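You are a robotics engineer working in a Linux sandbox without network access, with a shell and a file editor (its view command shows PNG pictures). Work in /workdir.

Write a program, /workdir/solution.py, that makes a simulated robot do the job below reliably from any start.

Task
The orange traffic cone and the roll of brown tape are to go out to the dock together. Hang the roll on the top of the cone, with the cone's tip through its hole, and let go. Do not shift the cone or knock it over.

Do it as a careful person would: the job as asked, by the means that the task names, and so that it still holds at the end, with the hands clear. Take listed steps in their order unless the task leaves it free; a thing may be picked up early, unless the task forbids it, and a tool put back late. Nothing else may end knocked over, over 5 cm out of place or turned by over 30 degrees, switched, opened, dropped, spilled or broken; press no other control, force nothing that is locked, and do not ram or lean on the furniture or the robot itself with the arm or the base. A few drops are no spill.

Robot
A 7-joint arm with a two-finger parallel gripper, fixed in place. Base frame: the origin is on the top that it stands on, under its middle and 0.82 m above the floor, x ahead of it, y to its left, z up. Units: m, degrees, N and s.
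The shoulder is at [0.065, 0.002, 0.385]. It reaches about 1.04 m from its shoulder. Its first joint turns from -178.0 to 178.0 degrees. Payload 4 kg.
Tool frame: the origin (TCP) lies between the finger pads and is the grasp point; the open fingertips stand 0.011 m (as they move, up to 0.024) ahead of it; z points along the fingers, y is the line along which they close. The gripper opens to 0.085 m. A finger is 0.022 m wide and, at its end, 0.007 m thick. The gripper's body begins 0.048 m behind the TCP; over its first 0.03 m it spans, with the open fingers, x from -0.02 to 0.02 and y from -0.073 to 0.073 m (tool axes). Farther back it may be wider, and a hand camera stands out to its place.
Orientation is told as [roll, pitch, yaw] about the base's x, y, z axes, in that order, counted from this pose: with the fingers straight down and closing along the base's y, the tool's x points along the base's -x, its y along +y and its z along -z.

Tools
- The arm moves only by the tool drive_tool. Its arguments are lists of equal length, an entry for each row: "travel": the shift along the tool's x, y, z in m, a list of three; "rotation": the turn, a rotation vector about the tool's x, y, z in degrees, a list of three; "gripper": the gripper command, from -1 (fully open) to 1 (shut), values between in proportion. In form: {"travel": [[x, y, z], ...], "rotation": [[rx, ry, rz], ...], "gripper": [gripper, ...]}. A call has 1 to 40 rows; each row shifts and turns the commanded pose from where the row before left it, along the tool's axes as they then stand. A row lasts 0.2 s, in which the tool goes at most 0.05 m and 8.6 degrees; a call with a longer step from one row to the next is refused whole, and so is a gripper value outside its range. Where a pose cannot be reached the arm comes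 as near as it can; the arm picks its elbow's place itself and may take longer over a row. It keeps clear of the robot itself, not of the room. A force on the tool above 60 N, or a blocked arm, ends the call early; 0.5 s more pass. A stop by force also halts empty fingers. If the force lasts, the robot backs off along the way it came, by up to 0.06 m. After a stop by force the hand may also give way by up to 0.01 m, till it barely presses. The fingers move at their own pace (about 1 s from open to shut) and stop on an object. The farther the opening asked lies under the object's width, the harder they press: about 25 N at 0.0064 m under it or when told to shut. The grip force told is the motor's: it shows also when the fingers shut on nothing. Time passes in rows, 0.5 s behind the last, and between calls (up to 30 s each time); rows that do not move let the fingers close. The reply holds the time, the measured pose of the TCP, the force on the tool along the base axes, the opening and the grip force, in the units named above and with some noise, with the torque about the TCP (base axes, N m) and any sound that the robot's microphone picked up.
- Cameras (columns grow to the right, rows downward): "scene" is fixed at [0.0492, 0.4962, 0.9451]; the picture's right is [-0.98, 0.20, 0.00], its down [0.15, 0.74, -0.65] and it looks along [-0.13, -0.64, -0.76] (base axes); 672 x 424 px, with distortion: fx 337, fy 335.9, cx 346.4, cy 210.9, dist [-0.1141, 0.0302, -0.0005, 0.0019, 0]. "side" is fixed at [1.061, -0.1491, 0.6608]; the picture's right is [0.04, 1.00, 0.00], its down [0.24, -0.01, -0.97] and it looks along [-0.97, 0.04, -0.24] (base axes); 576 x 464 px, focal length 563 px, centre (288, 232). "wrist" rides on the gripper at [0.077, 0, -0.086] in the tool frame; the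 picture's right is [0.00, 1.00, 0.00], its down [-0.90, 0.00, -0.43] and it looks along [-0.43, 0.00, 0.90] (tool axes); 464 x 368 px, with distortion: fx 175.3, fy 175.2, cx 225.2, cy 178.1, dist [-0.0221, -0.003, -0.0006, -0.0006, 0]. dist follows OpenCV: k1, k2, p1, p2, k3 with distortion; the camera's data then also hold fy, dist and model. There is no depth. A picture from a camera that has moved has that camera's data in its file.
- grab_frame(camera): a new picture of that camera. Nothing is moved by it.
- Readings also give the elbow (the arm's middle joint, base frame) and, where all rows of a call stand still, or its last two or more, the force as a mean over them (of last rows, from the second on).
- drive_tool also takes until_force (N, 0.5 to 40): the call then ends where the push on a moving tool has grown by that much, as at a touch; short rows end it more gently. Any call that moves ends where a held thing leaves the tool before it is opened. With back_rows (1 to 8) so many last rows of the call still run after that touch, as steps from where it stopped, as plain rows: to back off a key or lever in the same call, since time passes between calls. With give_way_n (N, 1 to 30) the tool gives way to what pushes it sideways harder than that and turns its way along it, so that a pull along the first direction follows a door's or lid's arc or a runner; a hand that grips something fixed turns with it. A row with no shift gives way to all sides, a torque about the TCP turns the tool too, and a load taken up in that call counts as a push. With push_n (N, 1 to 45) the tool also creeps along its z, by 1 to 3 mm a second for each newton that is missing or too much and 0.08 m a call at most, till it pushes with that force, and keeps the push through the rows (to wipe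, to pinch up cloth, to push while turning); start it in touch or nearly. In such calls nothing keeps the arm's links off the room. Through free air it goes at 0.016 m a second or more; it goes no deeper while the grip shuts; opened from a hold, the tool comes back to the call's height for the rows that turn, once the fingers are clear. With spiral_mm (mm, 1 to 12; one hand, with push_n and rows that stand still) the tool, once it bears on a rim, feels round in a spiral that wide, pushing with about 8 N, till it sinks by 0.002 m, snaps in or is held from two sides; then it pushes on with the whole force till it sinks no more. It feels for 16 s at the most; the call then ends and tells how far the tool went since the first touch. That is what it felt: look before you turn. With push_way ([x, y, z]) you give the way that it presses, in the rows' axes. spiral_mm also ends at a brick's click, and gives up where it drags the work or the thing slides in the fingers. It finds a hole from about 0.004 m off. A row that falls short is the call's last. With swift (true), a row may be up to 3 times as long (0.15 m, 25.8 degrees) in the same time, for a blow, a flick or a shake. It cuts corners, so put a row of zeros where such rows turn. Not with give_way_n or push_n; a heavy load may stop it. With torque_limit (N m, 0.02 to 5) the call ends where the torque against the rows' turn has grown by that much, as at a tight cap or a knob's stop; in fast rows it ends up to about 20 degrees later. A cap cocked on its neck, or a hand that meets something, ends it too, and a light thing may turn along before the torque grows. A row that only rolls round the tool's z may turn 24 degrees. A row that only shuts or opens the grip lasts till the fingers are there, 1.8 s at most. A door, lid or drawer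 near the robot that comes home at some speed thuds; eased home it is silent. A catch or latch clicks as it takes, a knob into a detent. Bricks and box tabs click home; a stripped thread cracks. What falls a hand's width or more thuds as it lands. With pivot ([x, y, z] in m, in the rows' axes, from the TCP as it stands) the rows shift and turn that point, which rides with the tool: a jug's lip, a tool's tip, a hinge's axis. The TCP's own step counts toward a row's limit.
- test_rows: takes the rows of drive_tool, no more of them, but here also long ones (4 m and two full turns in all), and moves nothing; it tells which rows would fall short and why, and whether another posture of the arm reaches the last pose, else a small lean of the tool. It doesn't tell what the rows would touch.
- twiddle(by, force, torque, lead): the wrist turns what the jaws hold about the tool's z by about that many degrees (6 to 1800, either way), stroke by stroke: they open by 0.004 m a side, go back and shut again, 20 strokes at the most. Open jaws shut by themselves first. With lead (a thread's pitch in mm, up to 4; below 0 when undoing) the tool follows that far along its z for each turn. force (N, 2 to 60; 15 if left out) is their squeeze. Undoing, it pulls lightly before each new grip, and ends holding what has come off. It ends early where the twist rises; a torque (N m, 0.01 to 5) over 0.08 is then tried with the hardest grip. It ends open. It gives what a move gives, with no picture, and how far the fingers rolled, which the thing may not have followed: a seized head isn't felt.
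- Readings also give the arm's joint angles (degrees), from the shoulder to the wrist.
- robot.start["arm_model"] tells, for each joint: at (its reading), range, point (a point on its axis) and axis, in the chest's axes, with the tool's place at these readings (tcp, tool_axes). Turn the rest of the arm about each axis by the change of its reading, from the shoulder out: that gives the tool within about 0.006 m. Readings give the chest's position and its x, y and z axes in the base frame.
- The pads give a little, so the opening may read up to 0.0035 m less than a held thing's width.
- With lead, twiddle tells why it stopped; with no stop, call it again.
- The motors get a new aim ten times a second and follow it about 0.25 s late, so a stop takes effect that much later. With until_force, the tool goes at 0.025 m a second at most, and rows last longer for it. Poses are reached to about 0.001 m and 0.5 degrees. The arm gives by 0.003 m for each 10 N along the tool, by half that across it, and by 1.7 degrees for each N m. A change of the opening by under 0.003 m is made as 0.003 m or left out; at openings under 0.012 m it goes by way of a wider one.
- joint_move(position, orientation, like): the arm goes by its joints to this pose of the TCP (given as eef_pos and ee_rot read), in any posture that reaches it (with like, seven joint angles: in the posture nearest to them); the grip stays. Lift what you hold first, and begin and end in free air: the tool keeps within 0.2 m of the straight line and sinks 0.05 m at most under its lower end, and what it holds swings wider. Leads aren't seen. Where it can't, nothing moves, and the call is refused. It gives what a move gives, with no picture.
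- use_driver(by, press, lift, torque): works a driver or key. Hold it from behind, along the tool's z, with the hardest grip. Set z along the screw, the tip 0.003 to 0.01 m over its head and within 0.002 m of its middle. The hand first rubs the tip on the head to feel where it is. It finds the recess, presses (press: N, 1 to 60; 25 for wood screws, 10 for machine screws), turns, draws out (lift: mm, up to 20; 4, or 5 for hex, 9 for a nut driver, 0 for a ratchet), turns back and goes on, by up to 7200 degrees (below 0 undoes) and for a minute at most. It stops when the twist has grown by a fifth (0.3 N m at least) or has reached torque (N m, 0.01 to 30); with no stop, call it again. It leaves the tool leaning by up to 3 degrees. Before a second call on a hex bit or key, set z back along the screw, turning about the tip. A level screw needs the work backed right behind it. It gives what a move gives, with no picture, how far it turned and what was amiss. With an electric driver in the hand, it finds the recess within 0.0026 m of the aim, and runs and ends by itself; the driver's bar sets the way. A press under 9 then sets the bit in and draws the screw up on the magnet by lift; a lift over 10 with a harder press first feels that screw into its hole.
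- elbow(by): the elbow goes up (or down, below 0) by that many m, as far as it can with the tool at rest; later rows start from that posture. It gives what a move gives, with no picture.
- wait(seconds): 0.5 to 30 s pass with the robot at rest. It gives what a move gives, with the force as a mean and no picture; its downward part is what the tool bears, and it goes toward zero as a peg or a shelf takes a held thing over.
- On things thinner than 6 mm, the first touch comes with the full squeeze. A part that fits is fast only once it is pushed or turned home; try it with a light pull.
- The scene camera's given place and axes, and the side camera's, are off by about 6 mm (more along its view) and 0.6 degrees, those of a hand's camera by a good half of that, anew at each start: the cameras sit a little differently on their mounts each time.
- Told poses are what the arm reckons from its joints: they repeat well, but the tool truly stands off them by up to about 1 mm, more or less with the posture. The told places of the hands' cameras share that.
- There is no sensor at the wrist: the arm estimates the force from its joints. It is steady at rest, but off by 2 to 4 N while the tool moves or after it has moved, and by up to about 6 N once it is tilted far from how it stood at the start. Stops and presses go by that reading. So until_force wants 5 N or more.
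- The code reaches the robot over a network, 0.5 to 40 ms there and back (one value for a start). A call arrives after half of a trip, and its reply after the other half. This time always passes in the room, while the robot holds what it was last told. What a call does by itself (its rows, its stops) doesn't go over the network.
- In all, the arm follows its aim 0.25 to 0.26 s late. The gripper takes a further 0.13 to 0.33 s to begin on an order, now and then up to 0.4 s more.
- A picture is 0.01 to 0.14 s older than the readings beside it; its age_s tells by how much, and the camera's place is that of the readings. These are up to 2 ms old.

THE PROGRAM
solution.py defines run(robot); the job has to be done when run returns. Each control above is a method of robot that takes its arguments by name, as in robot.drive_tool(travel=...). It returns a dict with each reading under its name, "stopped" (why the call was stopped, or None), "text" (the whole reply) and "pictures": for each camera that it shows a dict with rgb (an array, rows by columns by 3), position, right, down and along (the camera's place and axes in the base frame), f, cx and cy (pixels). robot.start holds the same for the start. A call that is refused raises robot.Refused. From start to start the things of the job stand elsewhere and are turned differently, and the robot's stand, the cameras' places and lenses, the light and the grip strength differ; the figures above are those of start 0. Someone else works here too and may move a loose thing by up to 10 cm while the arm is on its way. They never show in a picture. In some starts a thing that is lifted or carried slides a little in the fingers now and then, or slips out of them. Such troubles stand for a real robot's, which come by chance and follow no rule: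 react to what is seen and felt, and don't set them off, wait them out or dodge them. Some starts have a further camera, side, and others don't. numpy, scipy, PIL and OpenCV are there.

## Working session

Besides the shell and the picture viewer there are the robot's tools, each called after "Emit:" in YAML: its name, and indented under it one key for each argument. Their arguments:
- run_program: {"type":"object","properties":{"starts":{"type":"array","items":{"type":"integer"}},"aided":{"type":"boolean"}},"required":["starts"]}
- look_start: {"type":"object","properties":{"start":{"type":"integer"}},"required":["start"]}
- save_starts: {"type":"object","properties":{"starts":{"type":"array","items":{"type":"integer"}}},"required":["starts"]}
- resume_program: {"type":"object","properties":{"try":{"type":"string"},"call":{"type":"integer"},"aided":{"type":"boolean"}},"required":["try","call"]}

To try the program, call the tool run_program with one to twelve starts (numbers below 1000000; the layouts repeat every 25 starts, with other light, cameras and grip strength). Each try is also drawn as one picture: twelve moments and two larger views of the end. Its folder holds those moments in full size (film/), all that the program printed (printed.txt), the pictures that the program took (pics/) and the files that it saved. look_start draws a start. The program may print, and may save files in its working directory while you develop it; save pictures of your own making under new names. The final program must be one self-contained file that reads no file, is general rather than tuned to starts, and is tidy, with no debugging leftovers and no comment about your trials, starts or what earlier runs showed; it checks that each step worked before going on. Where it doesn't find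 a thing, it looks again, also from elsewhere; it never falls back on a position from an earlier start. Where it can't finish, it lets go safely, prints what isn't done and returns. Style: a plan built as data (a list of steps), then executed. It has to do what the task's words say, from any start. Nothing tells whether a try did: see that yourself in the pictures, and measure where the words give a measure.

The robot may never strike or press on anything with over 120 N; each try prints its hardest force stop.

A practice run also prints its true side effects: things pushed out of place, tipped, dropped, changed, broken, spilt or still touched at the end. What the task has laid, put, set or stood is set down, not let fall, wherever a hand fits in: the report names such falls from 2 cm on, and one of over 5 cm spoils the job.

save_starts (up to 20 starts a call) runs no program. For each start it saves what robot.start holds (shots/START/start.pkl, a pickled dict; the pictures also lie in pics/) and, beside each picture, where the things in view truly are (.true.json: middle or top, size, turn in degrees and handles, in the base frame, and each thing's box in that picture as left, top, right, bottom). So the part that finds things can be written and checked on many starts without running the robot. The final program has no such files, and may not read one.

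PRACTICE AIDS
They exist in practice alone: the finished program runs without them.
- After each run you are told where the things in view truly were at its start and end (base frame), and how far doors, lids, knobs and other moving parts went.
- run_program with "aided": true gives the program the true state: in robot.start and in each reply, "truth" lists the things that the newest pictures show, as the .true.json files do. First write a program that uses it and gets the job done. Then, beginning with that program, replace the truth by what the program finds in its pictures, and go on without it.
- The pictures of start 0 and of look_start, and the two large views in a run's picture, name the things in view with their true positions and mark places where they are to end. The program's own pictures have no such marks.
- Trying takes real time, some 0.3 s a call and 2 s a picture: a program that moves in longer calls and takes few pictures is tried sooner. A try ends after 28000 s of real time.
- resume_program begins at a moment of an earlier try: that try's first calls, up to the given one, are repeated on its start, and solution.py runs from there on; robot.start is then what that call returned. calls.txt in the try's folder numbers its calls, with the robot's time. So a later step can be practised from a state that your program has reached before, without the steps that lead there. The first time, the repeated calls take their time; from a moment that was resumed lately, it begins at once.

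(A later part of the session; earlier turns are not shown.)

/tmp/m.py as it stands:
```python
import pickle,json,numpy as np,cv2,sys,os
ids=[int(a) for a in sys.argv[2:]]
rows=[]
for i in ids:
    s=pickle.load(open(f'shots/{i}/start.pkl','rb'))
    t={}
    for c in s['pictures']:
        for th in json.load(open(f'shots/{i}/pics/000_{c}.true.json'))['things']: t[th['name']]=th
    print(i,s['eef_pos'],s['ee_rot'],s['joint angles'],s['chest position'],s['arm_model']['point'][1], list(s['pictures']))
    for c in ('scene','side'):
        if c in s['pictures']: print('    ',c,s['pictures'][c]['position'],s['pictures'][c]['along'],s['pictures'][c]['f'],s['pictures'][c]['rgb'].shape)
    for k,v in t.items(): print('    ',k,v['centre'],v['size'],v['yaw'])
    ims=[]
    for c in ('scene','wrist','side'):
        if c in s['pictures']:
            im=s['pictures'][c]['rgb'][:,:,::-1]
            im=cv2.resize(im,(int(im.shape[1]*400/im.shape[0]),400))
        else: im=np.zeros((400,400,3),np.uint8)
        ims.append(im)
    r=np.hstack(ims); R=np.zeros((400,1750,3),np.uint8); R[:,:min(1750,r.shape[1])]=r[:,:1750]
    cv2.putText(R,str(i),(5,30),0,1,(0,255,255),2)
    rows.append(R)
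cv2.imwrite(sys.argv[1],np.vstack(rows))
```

View /tmp/a.png

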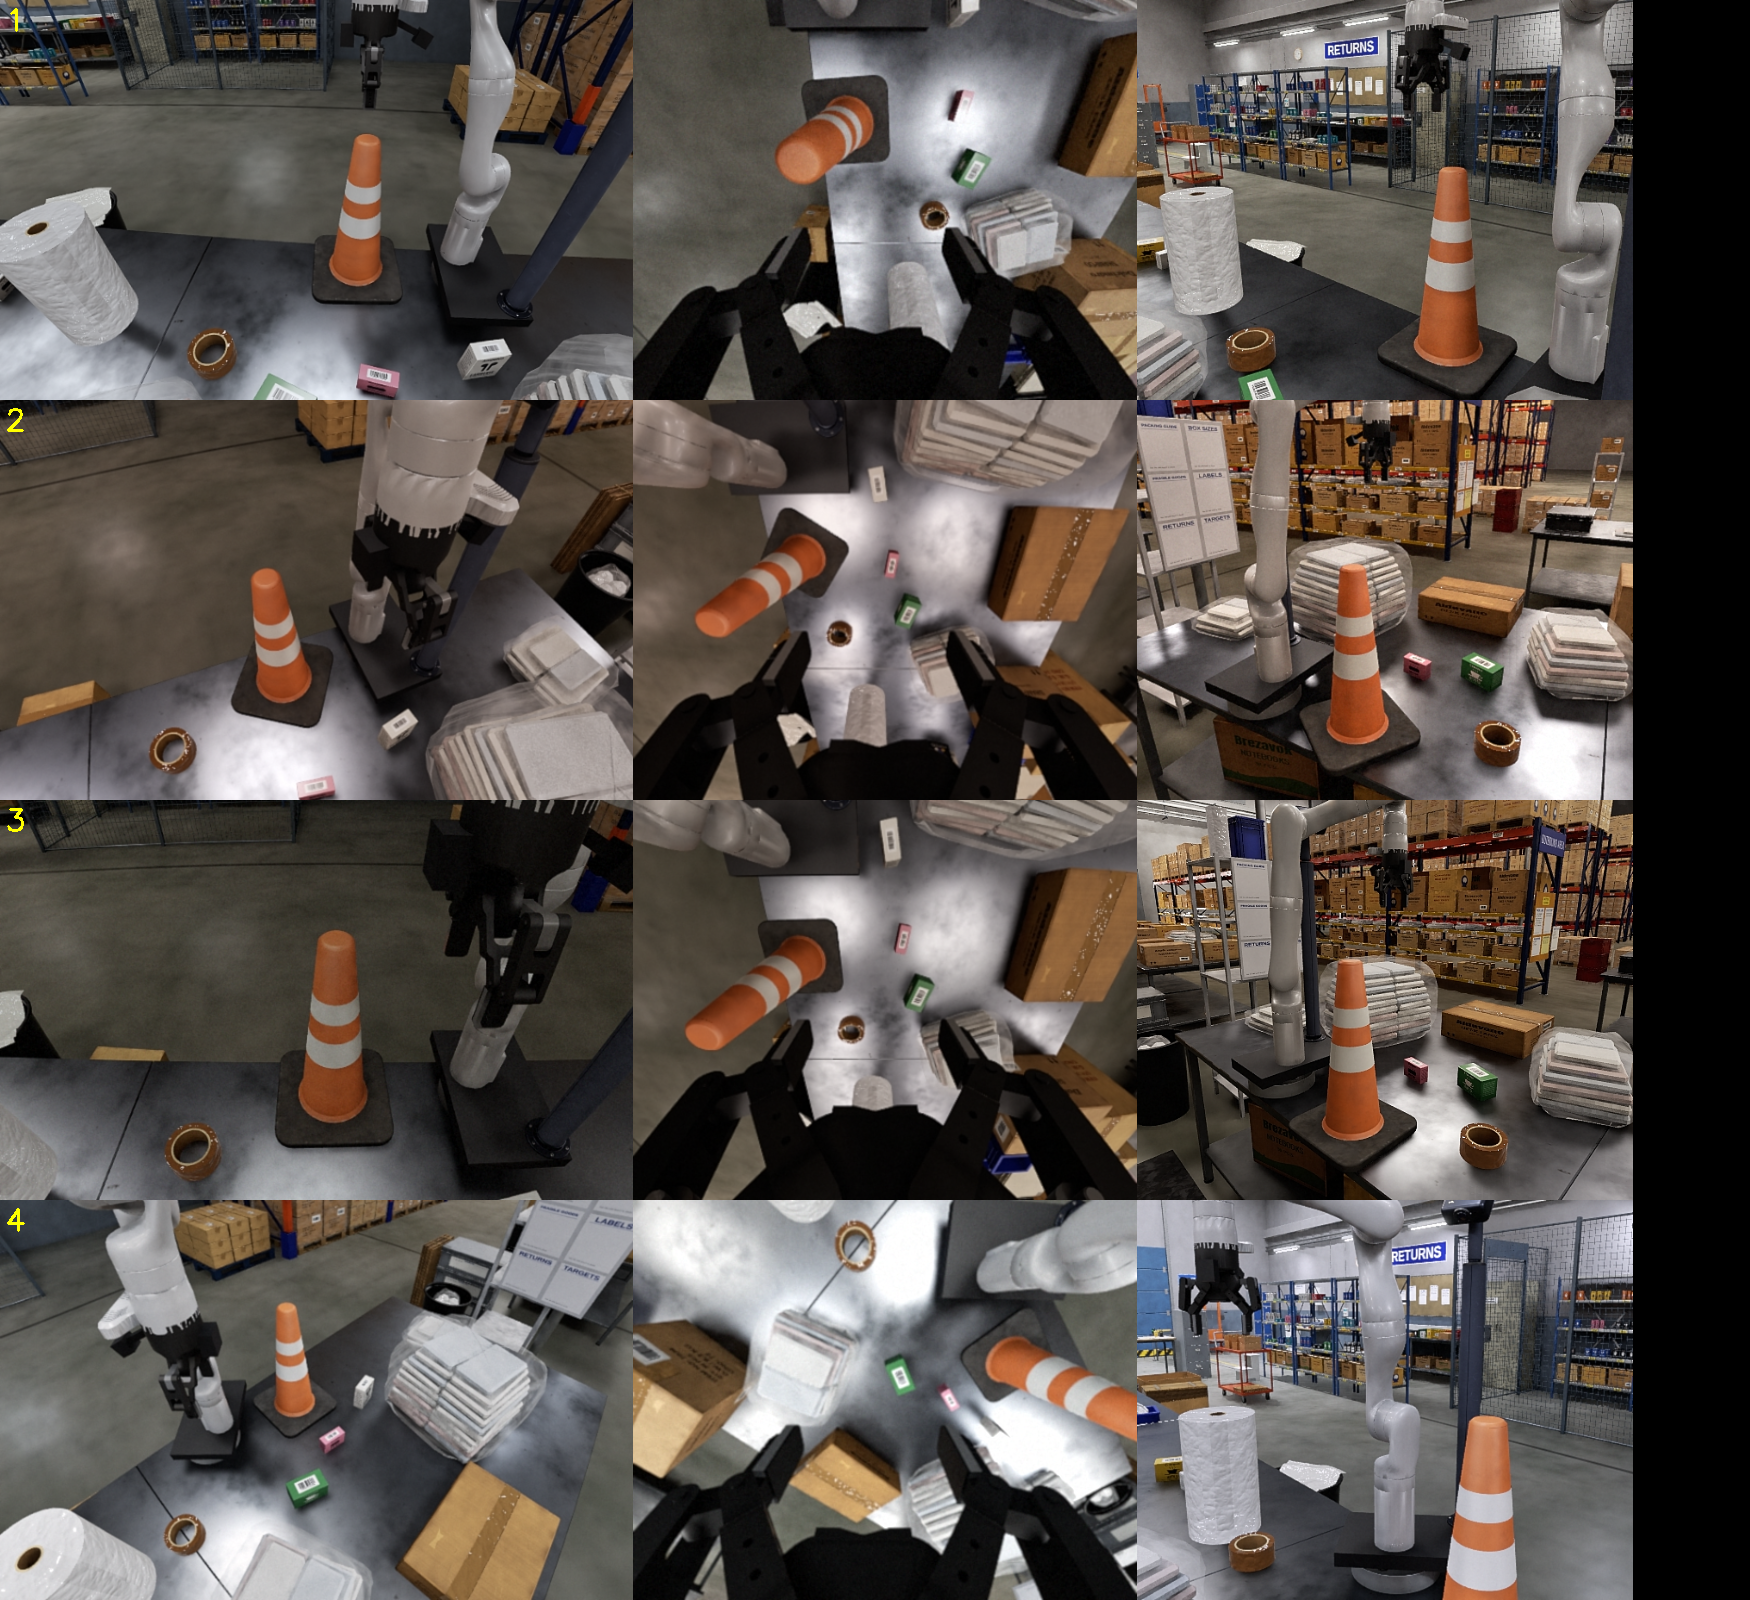

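View /tmp/b.png

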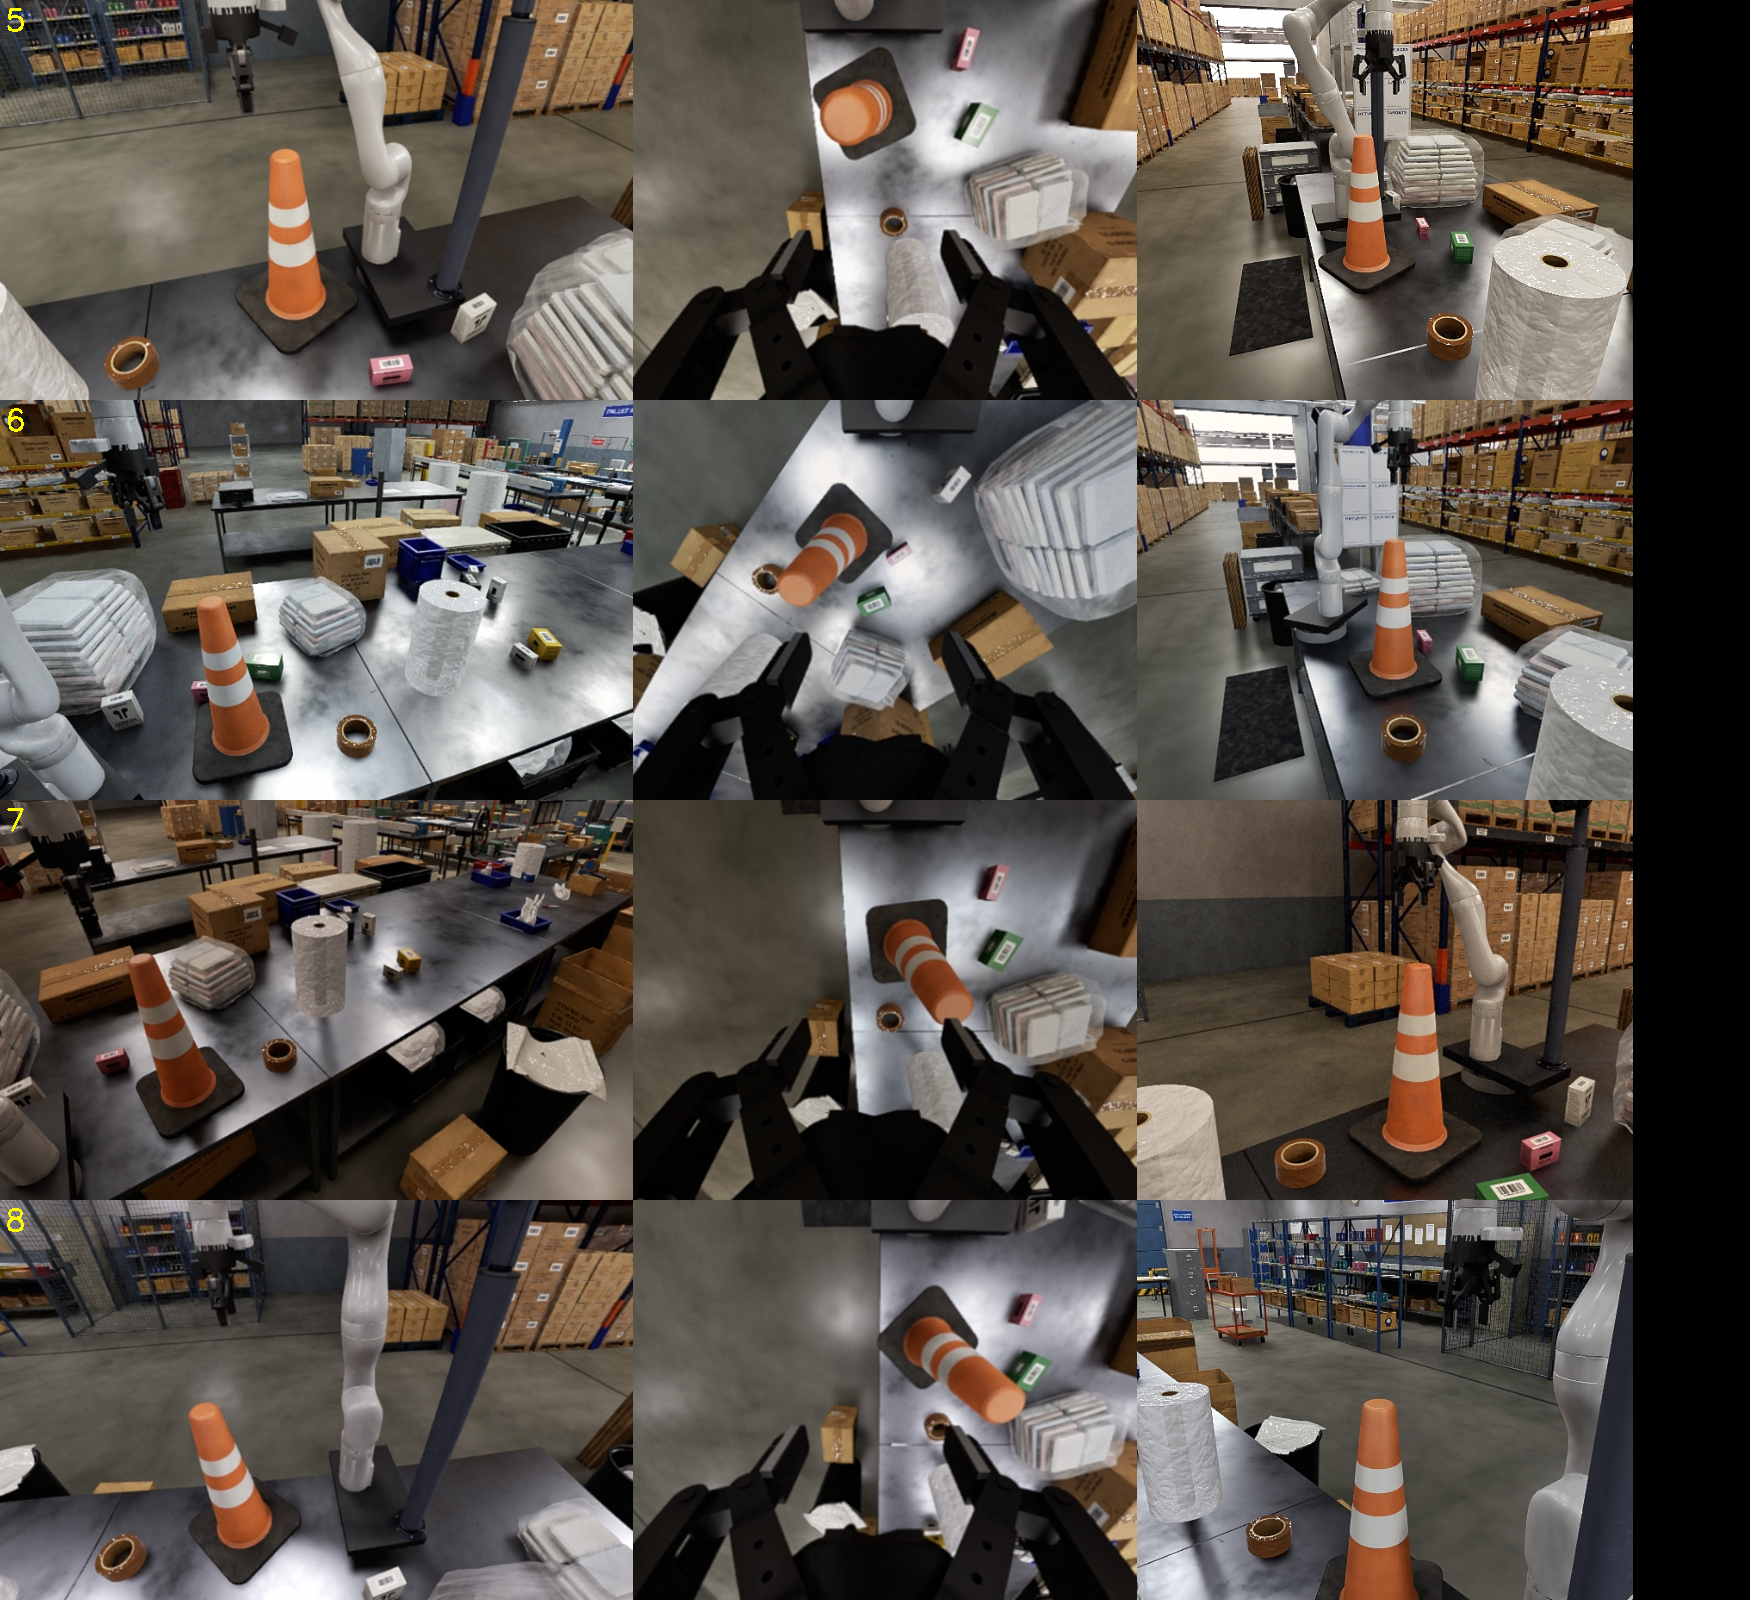

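View /tmp/c.png

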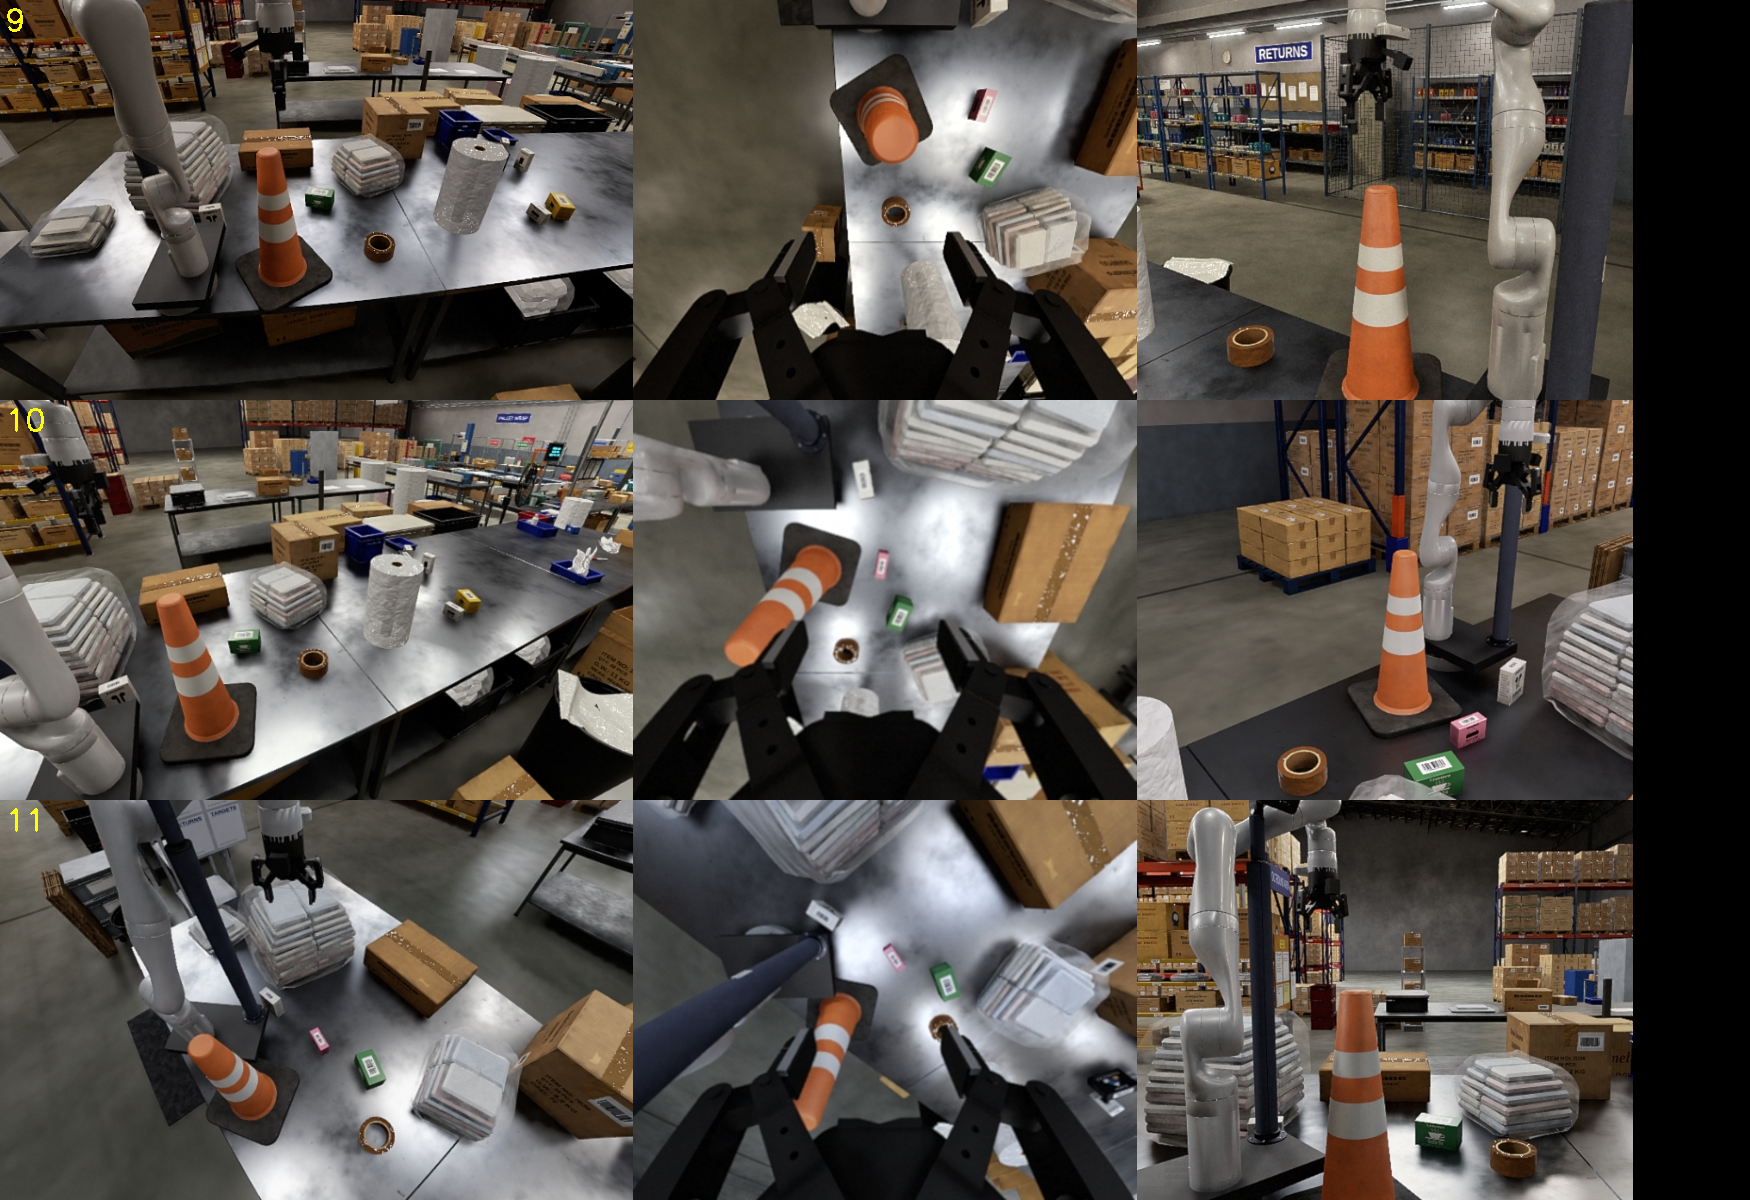

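View /tmp/d.png

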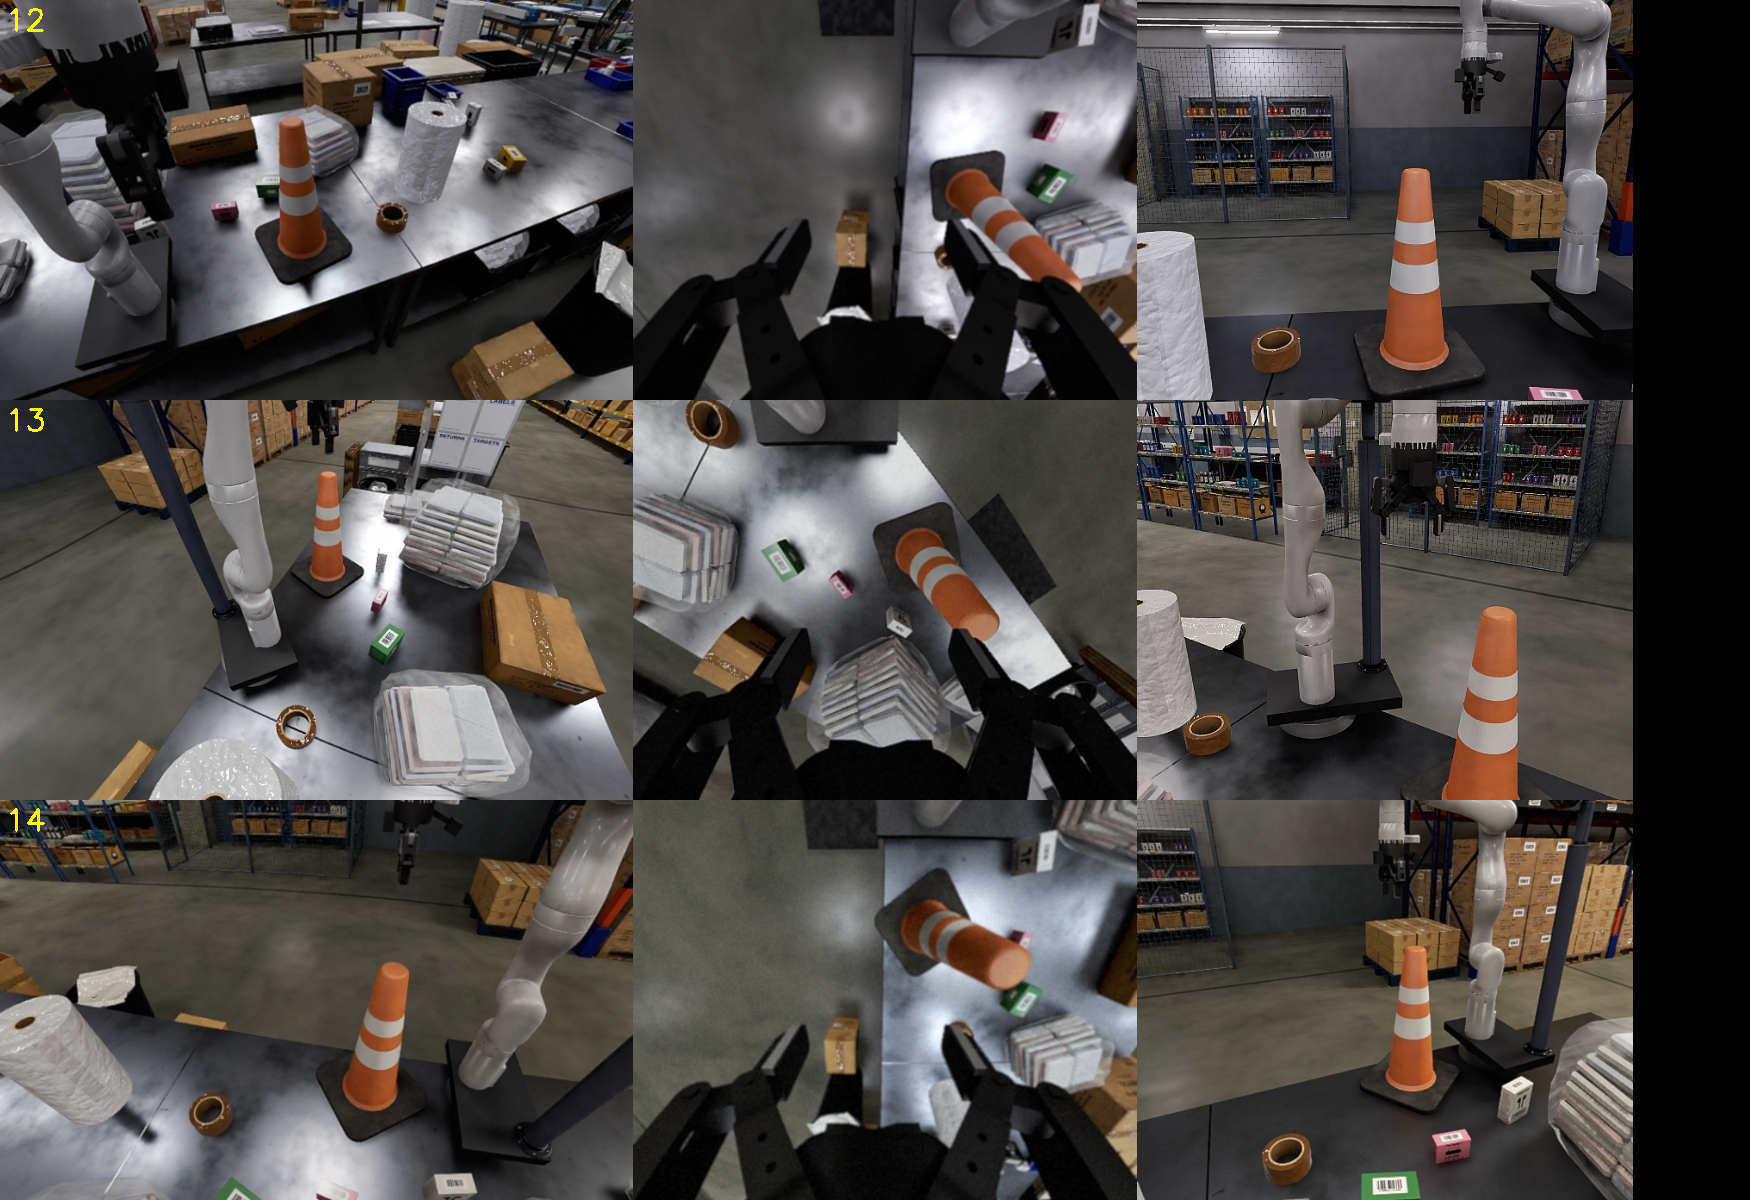

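Emit:
save_starts:
  starts: [15,16,17,18,19,20,21,22,23,24,25,26,27,28,29,30,31,32,33,34]

```text
shots/15: start.pkl, pics/000_scene.true.json, pics/000_wrist.true.json, pics/000_side.true.json
shots/16: start.pkl, pics/000_scene.true.json, pics/000_wrist.true.json, pics/000_side.true.json
shots/17: start.pkl, pics/000_scene.true.json, pics/000_wrist.true.json, pics/000_side.true.json
shots/18: start.pkl, pics/000_scene.true.json, pics/000_wrist.true.json, pics/000_side.true.json
shots/19: start.pkl, pics/000_scene.true.json, pics/000_wrist.true.json, pics/000_side.true.json
shots/20: start.pkl, pics/000_scene.true.json, pics/000_wrist.true.json, pics/000_side.true.json
shots/21: start.pkl, pics/000_scene.true.json, pics/000_wrist.true.json, pics/000_side.true.json
shots/22: start.pkl, pics/000_scene.true.json, pics/000_wrist.true.json, pics/000_side.true.json
shots/23: start.pkl, pics/000_scene.true.json, pics/000_wrist.true.json, pics/000_side.true.json
shots/24: start.pkl, pics/000_scene.true.json, pics/000_wrist.true.json, pics/000_side.true.json
shots/25: start.pkl, pics/000_scene.true.json, pics/000_wrist.true.json, pics/000_side.true.json
shots/26: start.pkl, pics/000_scene.true.json, pics/000_wrist.true.json, pics/000_side.true.json
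shots/27: start.pkl, pics/000_scene.true.json, pics/000_wrist.true.json, pics/000_side.true.json
shots/28: start.pkl, pics/000_scene.true.json, pics/000_wrist.true.json, pics/000_side.true.json
shots/29: start.pkl, pics/000_scene.true.json, pics/000_wrist.true.json, pics/000_side.true.json
shots/30: start.pkl, pics/000_scene.true.json, pics/000_wrist.true.json, pics/000_side.true.json
shots/31: start.pkl, pics/000_scene.true.json, pics/000_wrist.true.json, pics/000_side.true.json
shots/32: start.pkl, pics/000_scene.true.json, pics/000_wrist.true.json, pics/000_side.true.json
shots/33: start.pkl, pics/000_scene.true.json, pics/000_wrist.true.json, pics/000_side.true.json
shots/34: start.pkl, pics/000_scene.true.json, pics/000_wrist.true.json, pics/000_side.true.json
```

```bash
cd /workdir; python3 /tmp/m.py /tmp/a.png 15 16 17 18 19 20 21 22 23 24 25 26 27 28 29 30 31 32 33 34 | grep -v -e 'scene \[' -e 'side \['; python3 - <<'E'
import pickle,cv2,numpy as np
ims=[]
for i in range(15,25):
    s=pickle.load(open(f'shots/{i}/start.pkl','rb'))
    im=s['pictures']['scene']['rgb'][:,:,::-1].copy(); im=cv2.resize(im,(504,318)); cv2.putText(im,str(i),(5,30),0,1,(0,255,255),2); ims.append(im)
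ims+= [ims[0]*0]*2
cv2.imwrite('/tmp/a.png',np.vstack([np.hstack(ims[i:i+3]) for i in range(0,12,3)]))
E
```

```text
15 [0.3764, 0.0157, 0.5952] [0.1, -0.1, 0.0] [114.3, -22.5, 74.5, 70.7, 23.8, 113.6, 149.0] [-0.0001, 0.0, 0.3847] [0.0649, 0.0022, 0.0] ['scene', 'wrist', 'side']
     tape roll [0.894, 0.09, 0.024] [0.111, 0.111, 0.048] 25.0
     traffic cone [0.503, 0.128, 0.23] [0.27, 0.27, 0.46] -98.0
16 [0.3514, 0.1345, 0.595] [0.0, 0.0, 0.0] [24.5, 3.1, -0.1, 68.4, 0.0, 108.4, 155.4] [0.0001, -0.0001, 0.3847] [0.0622, -0.0049, 0.0] ['scene', 'wrist', 'side']
     tape roll [0.619, 0.176, 0.024] [0.111, 0.111, 0.048] 91.0
     traffic cone [0.277, 0.17, 0.23] [0.27, 0.27, 0.46] 93.0
17 [0.3602, -0.1095, 0.5946] [0.1, 0.0, 0.1] [8.1, 2.4, 30.7, 69.5, -1.3, 108.4, -157.7] [0.0, 0.0001, 0.3847] [0.0608, -0.0053, 0.0] ['scene', 'wrist', 'side']
     tape roll [0.845, 0.083, 0.024] [0.111, 0.111, 0.048] 33.0
     traffic cone [0.388, 0.018, 0.23] [0.27, 0.27, 0.46] -20.0
18 [0.3665, 0.0865, 0.595] [0.0, -0.1, 0.0] [121.5, -13.7, 84.9, 70.5, 14.6, 110.0, 148.3] [-0.0001, 0.0, 0.3848] [0.0646, 0.0028, 0.0] ['scene', 'wrist', 'side']
     tape roll [0.753, 0.252, 0.024] [0.111, 0.111, 0.048] 116.0
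     traffic cone [0.431, 0.052, 0.23] [0.27, 0.27, 0.46] -149.0
19 [0.286, 0.359, 0.5952] [-0.1, 0.0, 0.1] [60.5, 18.5, 5.1, 48.8, -1.7, 112.7, 123.7] [0.0001, 0.0002, 0.3848] [0.0647, -0.0026, 0.0] ['scene', 'wrist', 'side']
     tape roll [0.658, 0.049, 0.024] [0.111, 0.111, 0.048] 147.0
     traffic cone [0.321, 0.105, 0.23] [0.27, 0.27, 0.46] 13.0
20 [0.3431, 0.1547, 0.5948] [0.0, 0.0, 0.0] [29.1, 3.3, 0.8, 68.2, -0.1, 108.5, 151.7] [-0.0001, 0.0001, 0.3849] [0.0626, -0.0047, 0.0] ['scene', 'wrist', 'side']
     tape roll [0.71, 0.174, 0.024] [0.111, 0.111, 0.048] -126.0
     traffic cone [0.299, 0.098, 0.23] [0.27, 0.27, 0.46] 13.0
21 [0.3289, 0.1825, 0.595] [0.0, -0.1, 0.0] [37.6, 3.5, 4.0, 68.0, -0.2, 108.5, 146.3] [-0.0, 0.0, 0.3848] [0.0633, -0.0043, 0.0] ['scene', 'wrist', 'side']
     tape roll [0.686, 0.205, 0.024] [0.111, 0.111, 0.048] -11.0
     traffic cone [0.408, 0.058, 0.23] [0.27, 0.27, 0.46] -12.0
22 [0.2766, 0.255, 0.5948] [0.0, 0.0, 0.1] [53.3, 4.9, 4.5, 66.5, -0.4, 108.6, 131.1] [0.0, -0.0, 0.3847] [0.0643, -0.0032, 0.0] ['scene', 'wrist', 'side']
     tape roll [0.636, 0.06, 0.024] [0.111, 0.111, 0.048] 82.0
     traffic cone [0.338, 0.04, 0.23] [0.27, 0.27, 0.46] -46.0
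23 [0.2654, 0.2661, 0.5951] [0.0, 0.0, 0.0] [57.5, 5.1, 6.3, 66.3, -0.6, 108.7, 128.6] [0.0001, -0.0001, 0.3848] [0.0645, -0.0029, 0.0] ['scene', 'wrist', 'side']
     tape roll [0.782, 0.216, 0.024] [0.111, 0.111, 0.048] -130.0
     traffic cone [0.333, 0.019, 0.23] [0.27, 0.27, 0.46] 113.0
24 [0.3542, -0.1254, 0.6259] [-0.1, -0.1, 0.2] [8.5, 4.3, 36.8, 61.8, -2.8, 114.6, -152.7] [0.0001, -0.0, 0.3847] [0.0608, -0.0053, 0.0] ['scene', 'wrist', 'side']
     tape roll [0.741, 0.131, 0.024] [0.111, 0.111, 0.048] -69.0
     traffic cone [0.281, 0.093, 0.23] [0.27, 0.27, 0.46] 99.0
25 [0.366, -0.0859, 0.6295] [0.0, 0.0, 0.0] [39.7, 6.2, 67.2, 61.6, -6.3, 115.8, -155.5] [0.0001, -0.0001, 0.3849] [0.0634, -0.0041, 0.0] ['scene', 'wrist', 'side']
     tape roll [0.036, 0.255, 0.024] [0.111, 0.111, 0.048] 81.0
     traffic cone [0.131, -0.396, 0.23] [0.27, 0.27, 0.46] 1.0
26 [0.2841, 0.2469, 0.6173] [0.0, 0.0, 0.1] [51.5, 5.9, 4.8, 61.0, -0.5, 113.1, 133.1] [0.0001, -0.0, 0.3849] [0.0642, -0.0033, 0.0] ['scene', 'wrist', 'side']
     tape roll [0.705, 0.32, 0.024] [0.111, 0.111, 0.048] 87.0
     traffic cone [0.353, -0.006, 0.23] [0.27, 0.27, 0.46] -176.0
27 [0.3025, 0.2235, 0.5951] [0.0, 0.0, 0.0] [45.8, 4.3, 3.9, 67.2, -0.3, 108.6, 138.0] [0.0001, 0.0, 0.3848] [0.0639, -0.0037, 0.0] ['scene', 'wrist', 'side']
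     tape roll [0.677, 0.129, 0.024] [0.111, 0.111, 0.048] 175.0
     traffic cone [0.329, 0.021, 0.23] [0.27, 0.27, 0.46] 147.0
28 [0.2561, 0.2752, 0.5949] [0.0, 0.0, 0.0] [57.3, 5.4, 3.6, 65.9, -0.4, 108.7, 126.1] [-0.0001, 0.0001, 0.3848] [0.0645, -0.0029, 0.0] ['scene', 'wrist', 'side']
     tape roll [0.677, 0.156, 0.024] [0.111, 0.111, 0.048] 3.0
     traffic cone [0.374, -0.002, 0.23] [0.27, 0.27, 0.46] -179.0
29 [0.2618, -0.2701, 0.595] [0.0, 0.0, 0.1] [-34.5, 5.1, 22.2, 66.5, -2.0, 108.7, -124.0] [-0.0001, -0.0, 0.3847] [0.057, -0.0044, 0.0] ['scene', 'wrist', 'side']
     tape roll [-0.004, -0.366, 0.024] [0.111, 0.111, 0.048] 64.0
     traffic cone [0.317, 0.167, 0.23] [0.27, 0.27, 0.46] 40.0
30 [0.3283, -0.184, 0.5948] [0.0, 0.0, 0.0] [-13.4, 3.3, 23.6, 68.4, -1.4, 108.5, -143.5] [-0.0002, 0.0001, 0.3848] [0.0588, -0.0052, 0.0] ['scene', 'wrist', 'side']
     tape roll [0.73, 0.12, 0.024] [0.111, 0.111, 0.048] 22.0
     traffic cone [0.306, 0.017, 0.23] [0.27, 0.27, 0.46] -64.0
31 [0.3556, -0.123, 0.5951] [0.0, 0.0, 0.0] [-0.1, 2.5, 24.7, 69.2, -1.1, 108.5, -155.6] [-0.0002, -0.0, 0.3847] [0.06, -0.0054, 0.0] ['scene', 'wrist', 'side']
     tape roll [0.557, -0.461, 0.024] [0.111, 0.111, 0.048] -64.0
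     traffic cone [0.407, -0.161, 0.23] [0.27, 0.27, 0.46] 135.0
32 [0.3555, -0.1211, 0.5949] [-0.1, 0.0, 0.3] [-10.5, 2.6, 13.0, 69.0, -0.6, 108.5, -156.5] [0.0001, 0.0001, 0.3848] [0.059, -0.0053, 0.0] ['scene', 'wrist', 'side']
     tape roll [0.729, 0.052, 0.024] [0.111, 0.111, 0.048] -37.0
     traffic cone [0.436, 0.107, 0.23] [0.27, 0.27, 0.46] -84.0
33 [0.3568, -0.1176, 0.6191] [0.0, 0.0, 0.2] [9.1, 3.8, 35.3, 63.5, -2.4, 113.3, -154.7] [-0.0, -0.0001, 0.3848] [0.0608, -0.0053, 0.0] ['scene', 'wrist', 'side']
     tape roll [0.751, 0.138, 0.024] [0.111, 0.111, 0.048] 127.0
     traffic cone [0.408, 0.057, 0.23] [0.27, 0.27, 0.46] -136.0
34 [0.2949, 0.2337, 0.5949] [0.0, 0.0, 0.0] [47.6, 4.4, 3.5, 67.0, -0.3, 108.6, 135.7] [0.0, 0.0, 0.3847] [0.064, -0.0036, 0.0] ['scene', 'wrist', 'side']
     tape roll [0.688, 0.095, 0.024] [0.111, 0.111, 0.048] -156.0
     traffic cone [0.332, 0.04, 0.23] [0.27, 0.27, 0.46] 118.0
```

View /tmp/a.png

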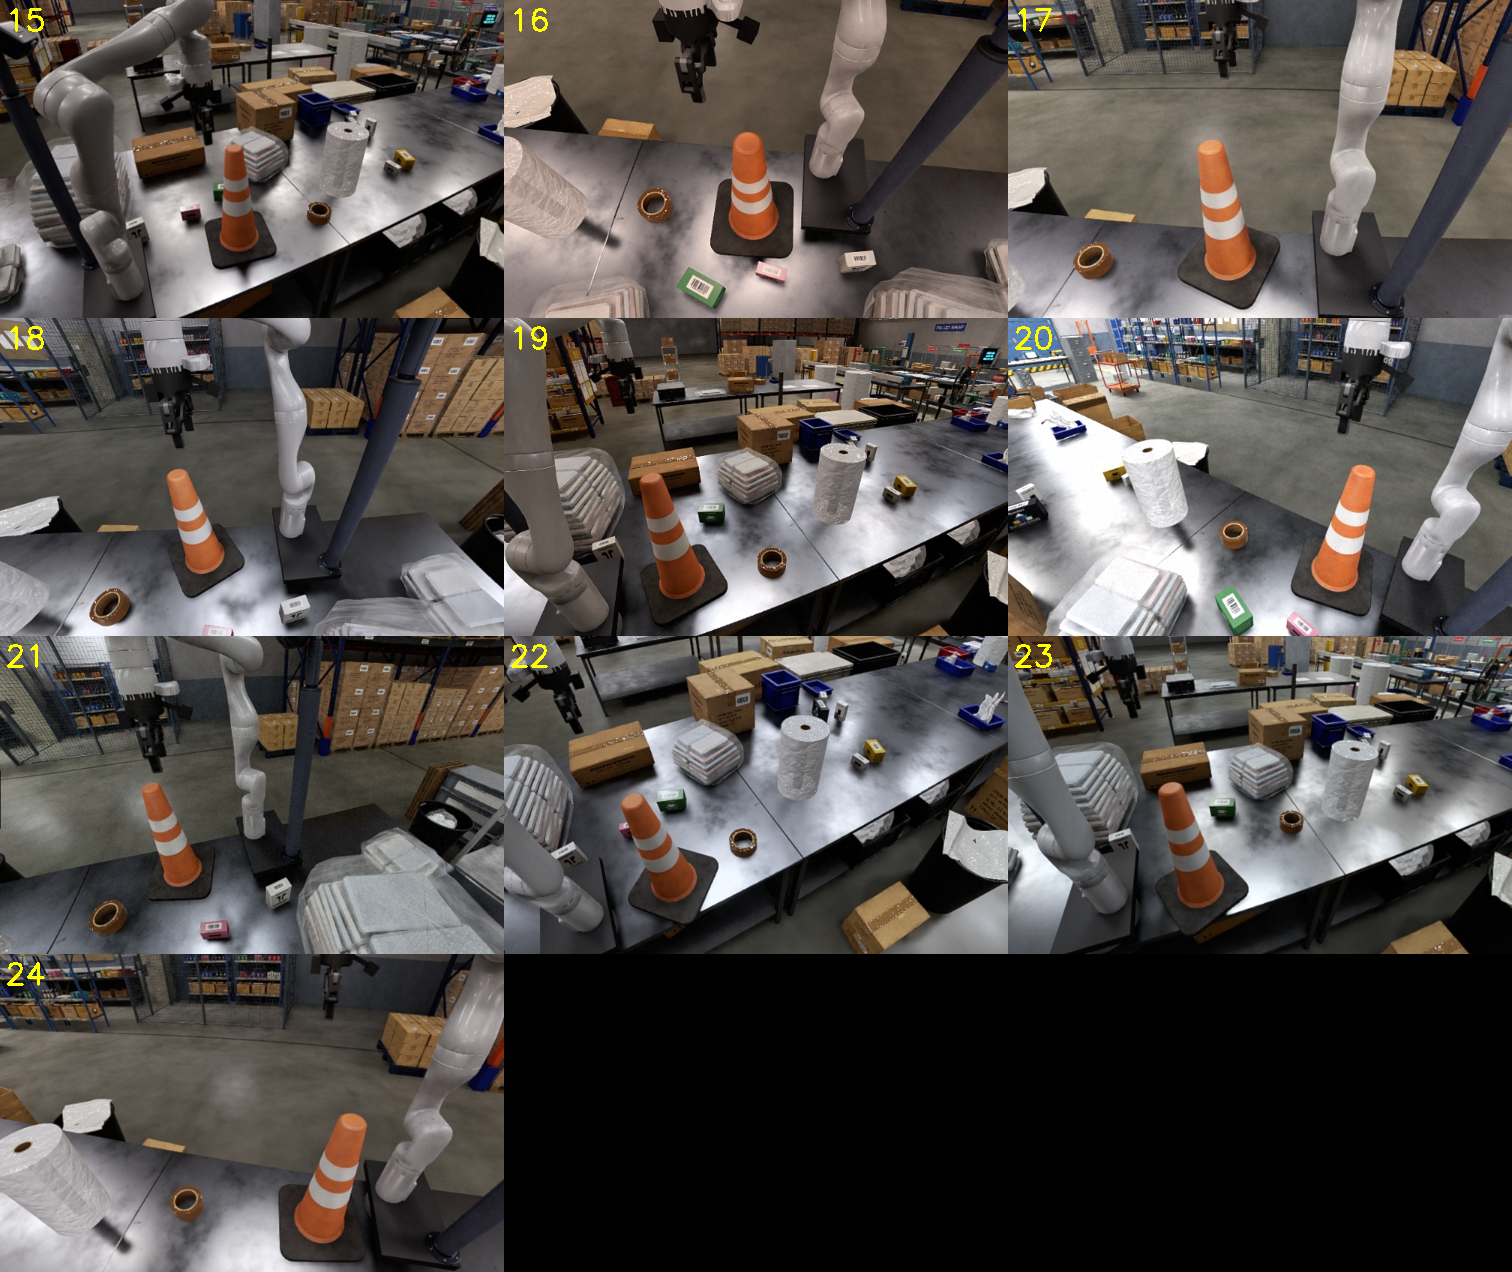

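```bash
cd /workdir; mkdir -p dev; cat > dev/util.py <<'E'
import pickle,json,numpy as np,cv2
def load(i):
    s=pickle.load(open(f'/workdir/shots/{i}/start.pkl','rb'))
    t={}
    for c in s['pictures']:
        for th in json.load(open(f'/workdir/shots/{i}/pics/000_{c}.true.json'))['things']: t[th['name']]=np.array(th['centre'])
    return s,t
def proj(p,X):
    X=np.asarray(X,float)-p['position']
    z=X@p['along'];x=X@p['right']/z;y=X@p['down']/z
    if 'dist' in p:
        k1,k2,p1,p2,k3=p['dist'];r=x*x+y*y;g=1+k1*r+k2*r*r+k3*r**3
        x,y=x*g+2*p1*x*y+p2*(r+2*x*x),y*g+p1*(r+2*y*y)+2*p2*x*y
    return np.stack([p['f']*x+p['cx'],p.get('fy',p['f'])*y+p['cy']],-1)
E
cat > dev/prof.py <<'E'
from util import *
from scipy.ndimage import map_coordinates
outs=[]
for i in (0,4,8,9,11,12,13,7):
    s,t=load(i);p=s['pictures']['side'];c=t['traffic cone'].copy();c[2]=0
    d=c-p['position'];d[2]=0;D=np.linalg.norm(d);d/=D;l=np.array([d[1],-d[0],0])
    zs=np.arange(0.5,0,-0.0005);us=np.arange(-0.1,0.1,0.0005)
    X=c+zs[:,None,None]*np.array([0,0,1.])+us[None,:,None]*l
    uv=proj(p,X).astype(np.float32)
    im=cv2.remap(p['rgb'],uv[...,0],uv[...,1],cv2.INTER_CUBIC)
    outs.append(im[:,:,::-1])
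    f=im.astype(float);o=(f[...,0]-f[...,2])/(f.sum(-1)+20)
    r=[]
    for z in (0.445,0.44,0.43,0.42,0.40,0.38,0.36,0.34,0.25,0.12,0.08):
        k=int(round((0.5-z)/0.0005));row=f[k,:,0]-f[k,:,2];m=np.median(row[180:220]);
        a=200
        while a>0 and row[a]>m*.45:a-=1
        b=200
        while b<399 and row[b]>m*.45:b+=1
        r.append((b-a-1)*0.5)
    print(i,round(D,2),round(np.degrees(np.arctan2(p['position'][2]-.46,D))),r)
cv2.imwrite('/tmp/a.png',np.hstack(outs[:5]))
E
cd dev; python3 prof.py
```

```text
0 0.96 12 [64.5, 65.5, 67.0, 70.0, 73.5, 78.0, 82.0, 62.5, 99.5, 132.0, 142.0]
4 0.76 14 [63.5, 64.5, 66.5, 68.5, 73.0, 77.0, 81.5, 77.5, 103.0, -0.5, -0.5]
8 0.77 20 [63.0, 64.0, 66.0, 67.0, 72.0, 76.0, 80.5, 81.0, 102.5, 128.5, 138.0]
9 0.83 11 [65.0, 66.0, 68.0, 70.5, 74.0, 78.5, 82.0, 60.0, 97.5, 130.5, 139.5]
11 0.85 4 [65.5, 77.5, 67.5, 70.5, 76.5, 78.0, 82.0, 57.0, 98.5, 129.5, 137.5]
12 0.81 7 [64.0, 65.5, 68.0, 70.5, 75.0, 78.5, 83.0, -0.5, 71.0, 131.5, 140.5]
13 0.77 23 [63.0, 64.5, 66.0, 68.5, 72.5, 77.0, 81.5, 78.5, 101.5, 130.5, 139.5]
7 0.92 11 [79.5, 80.0, 130.5, 130.5, 133.5, 135.5, 83.0, 147.5, 84.0, 135.0, 142.5]
```

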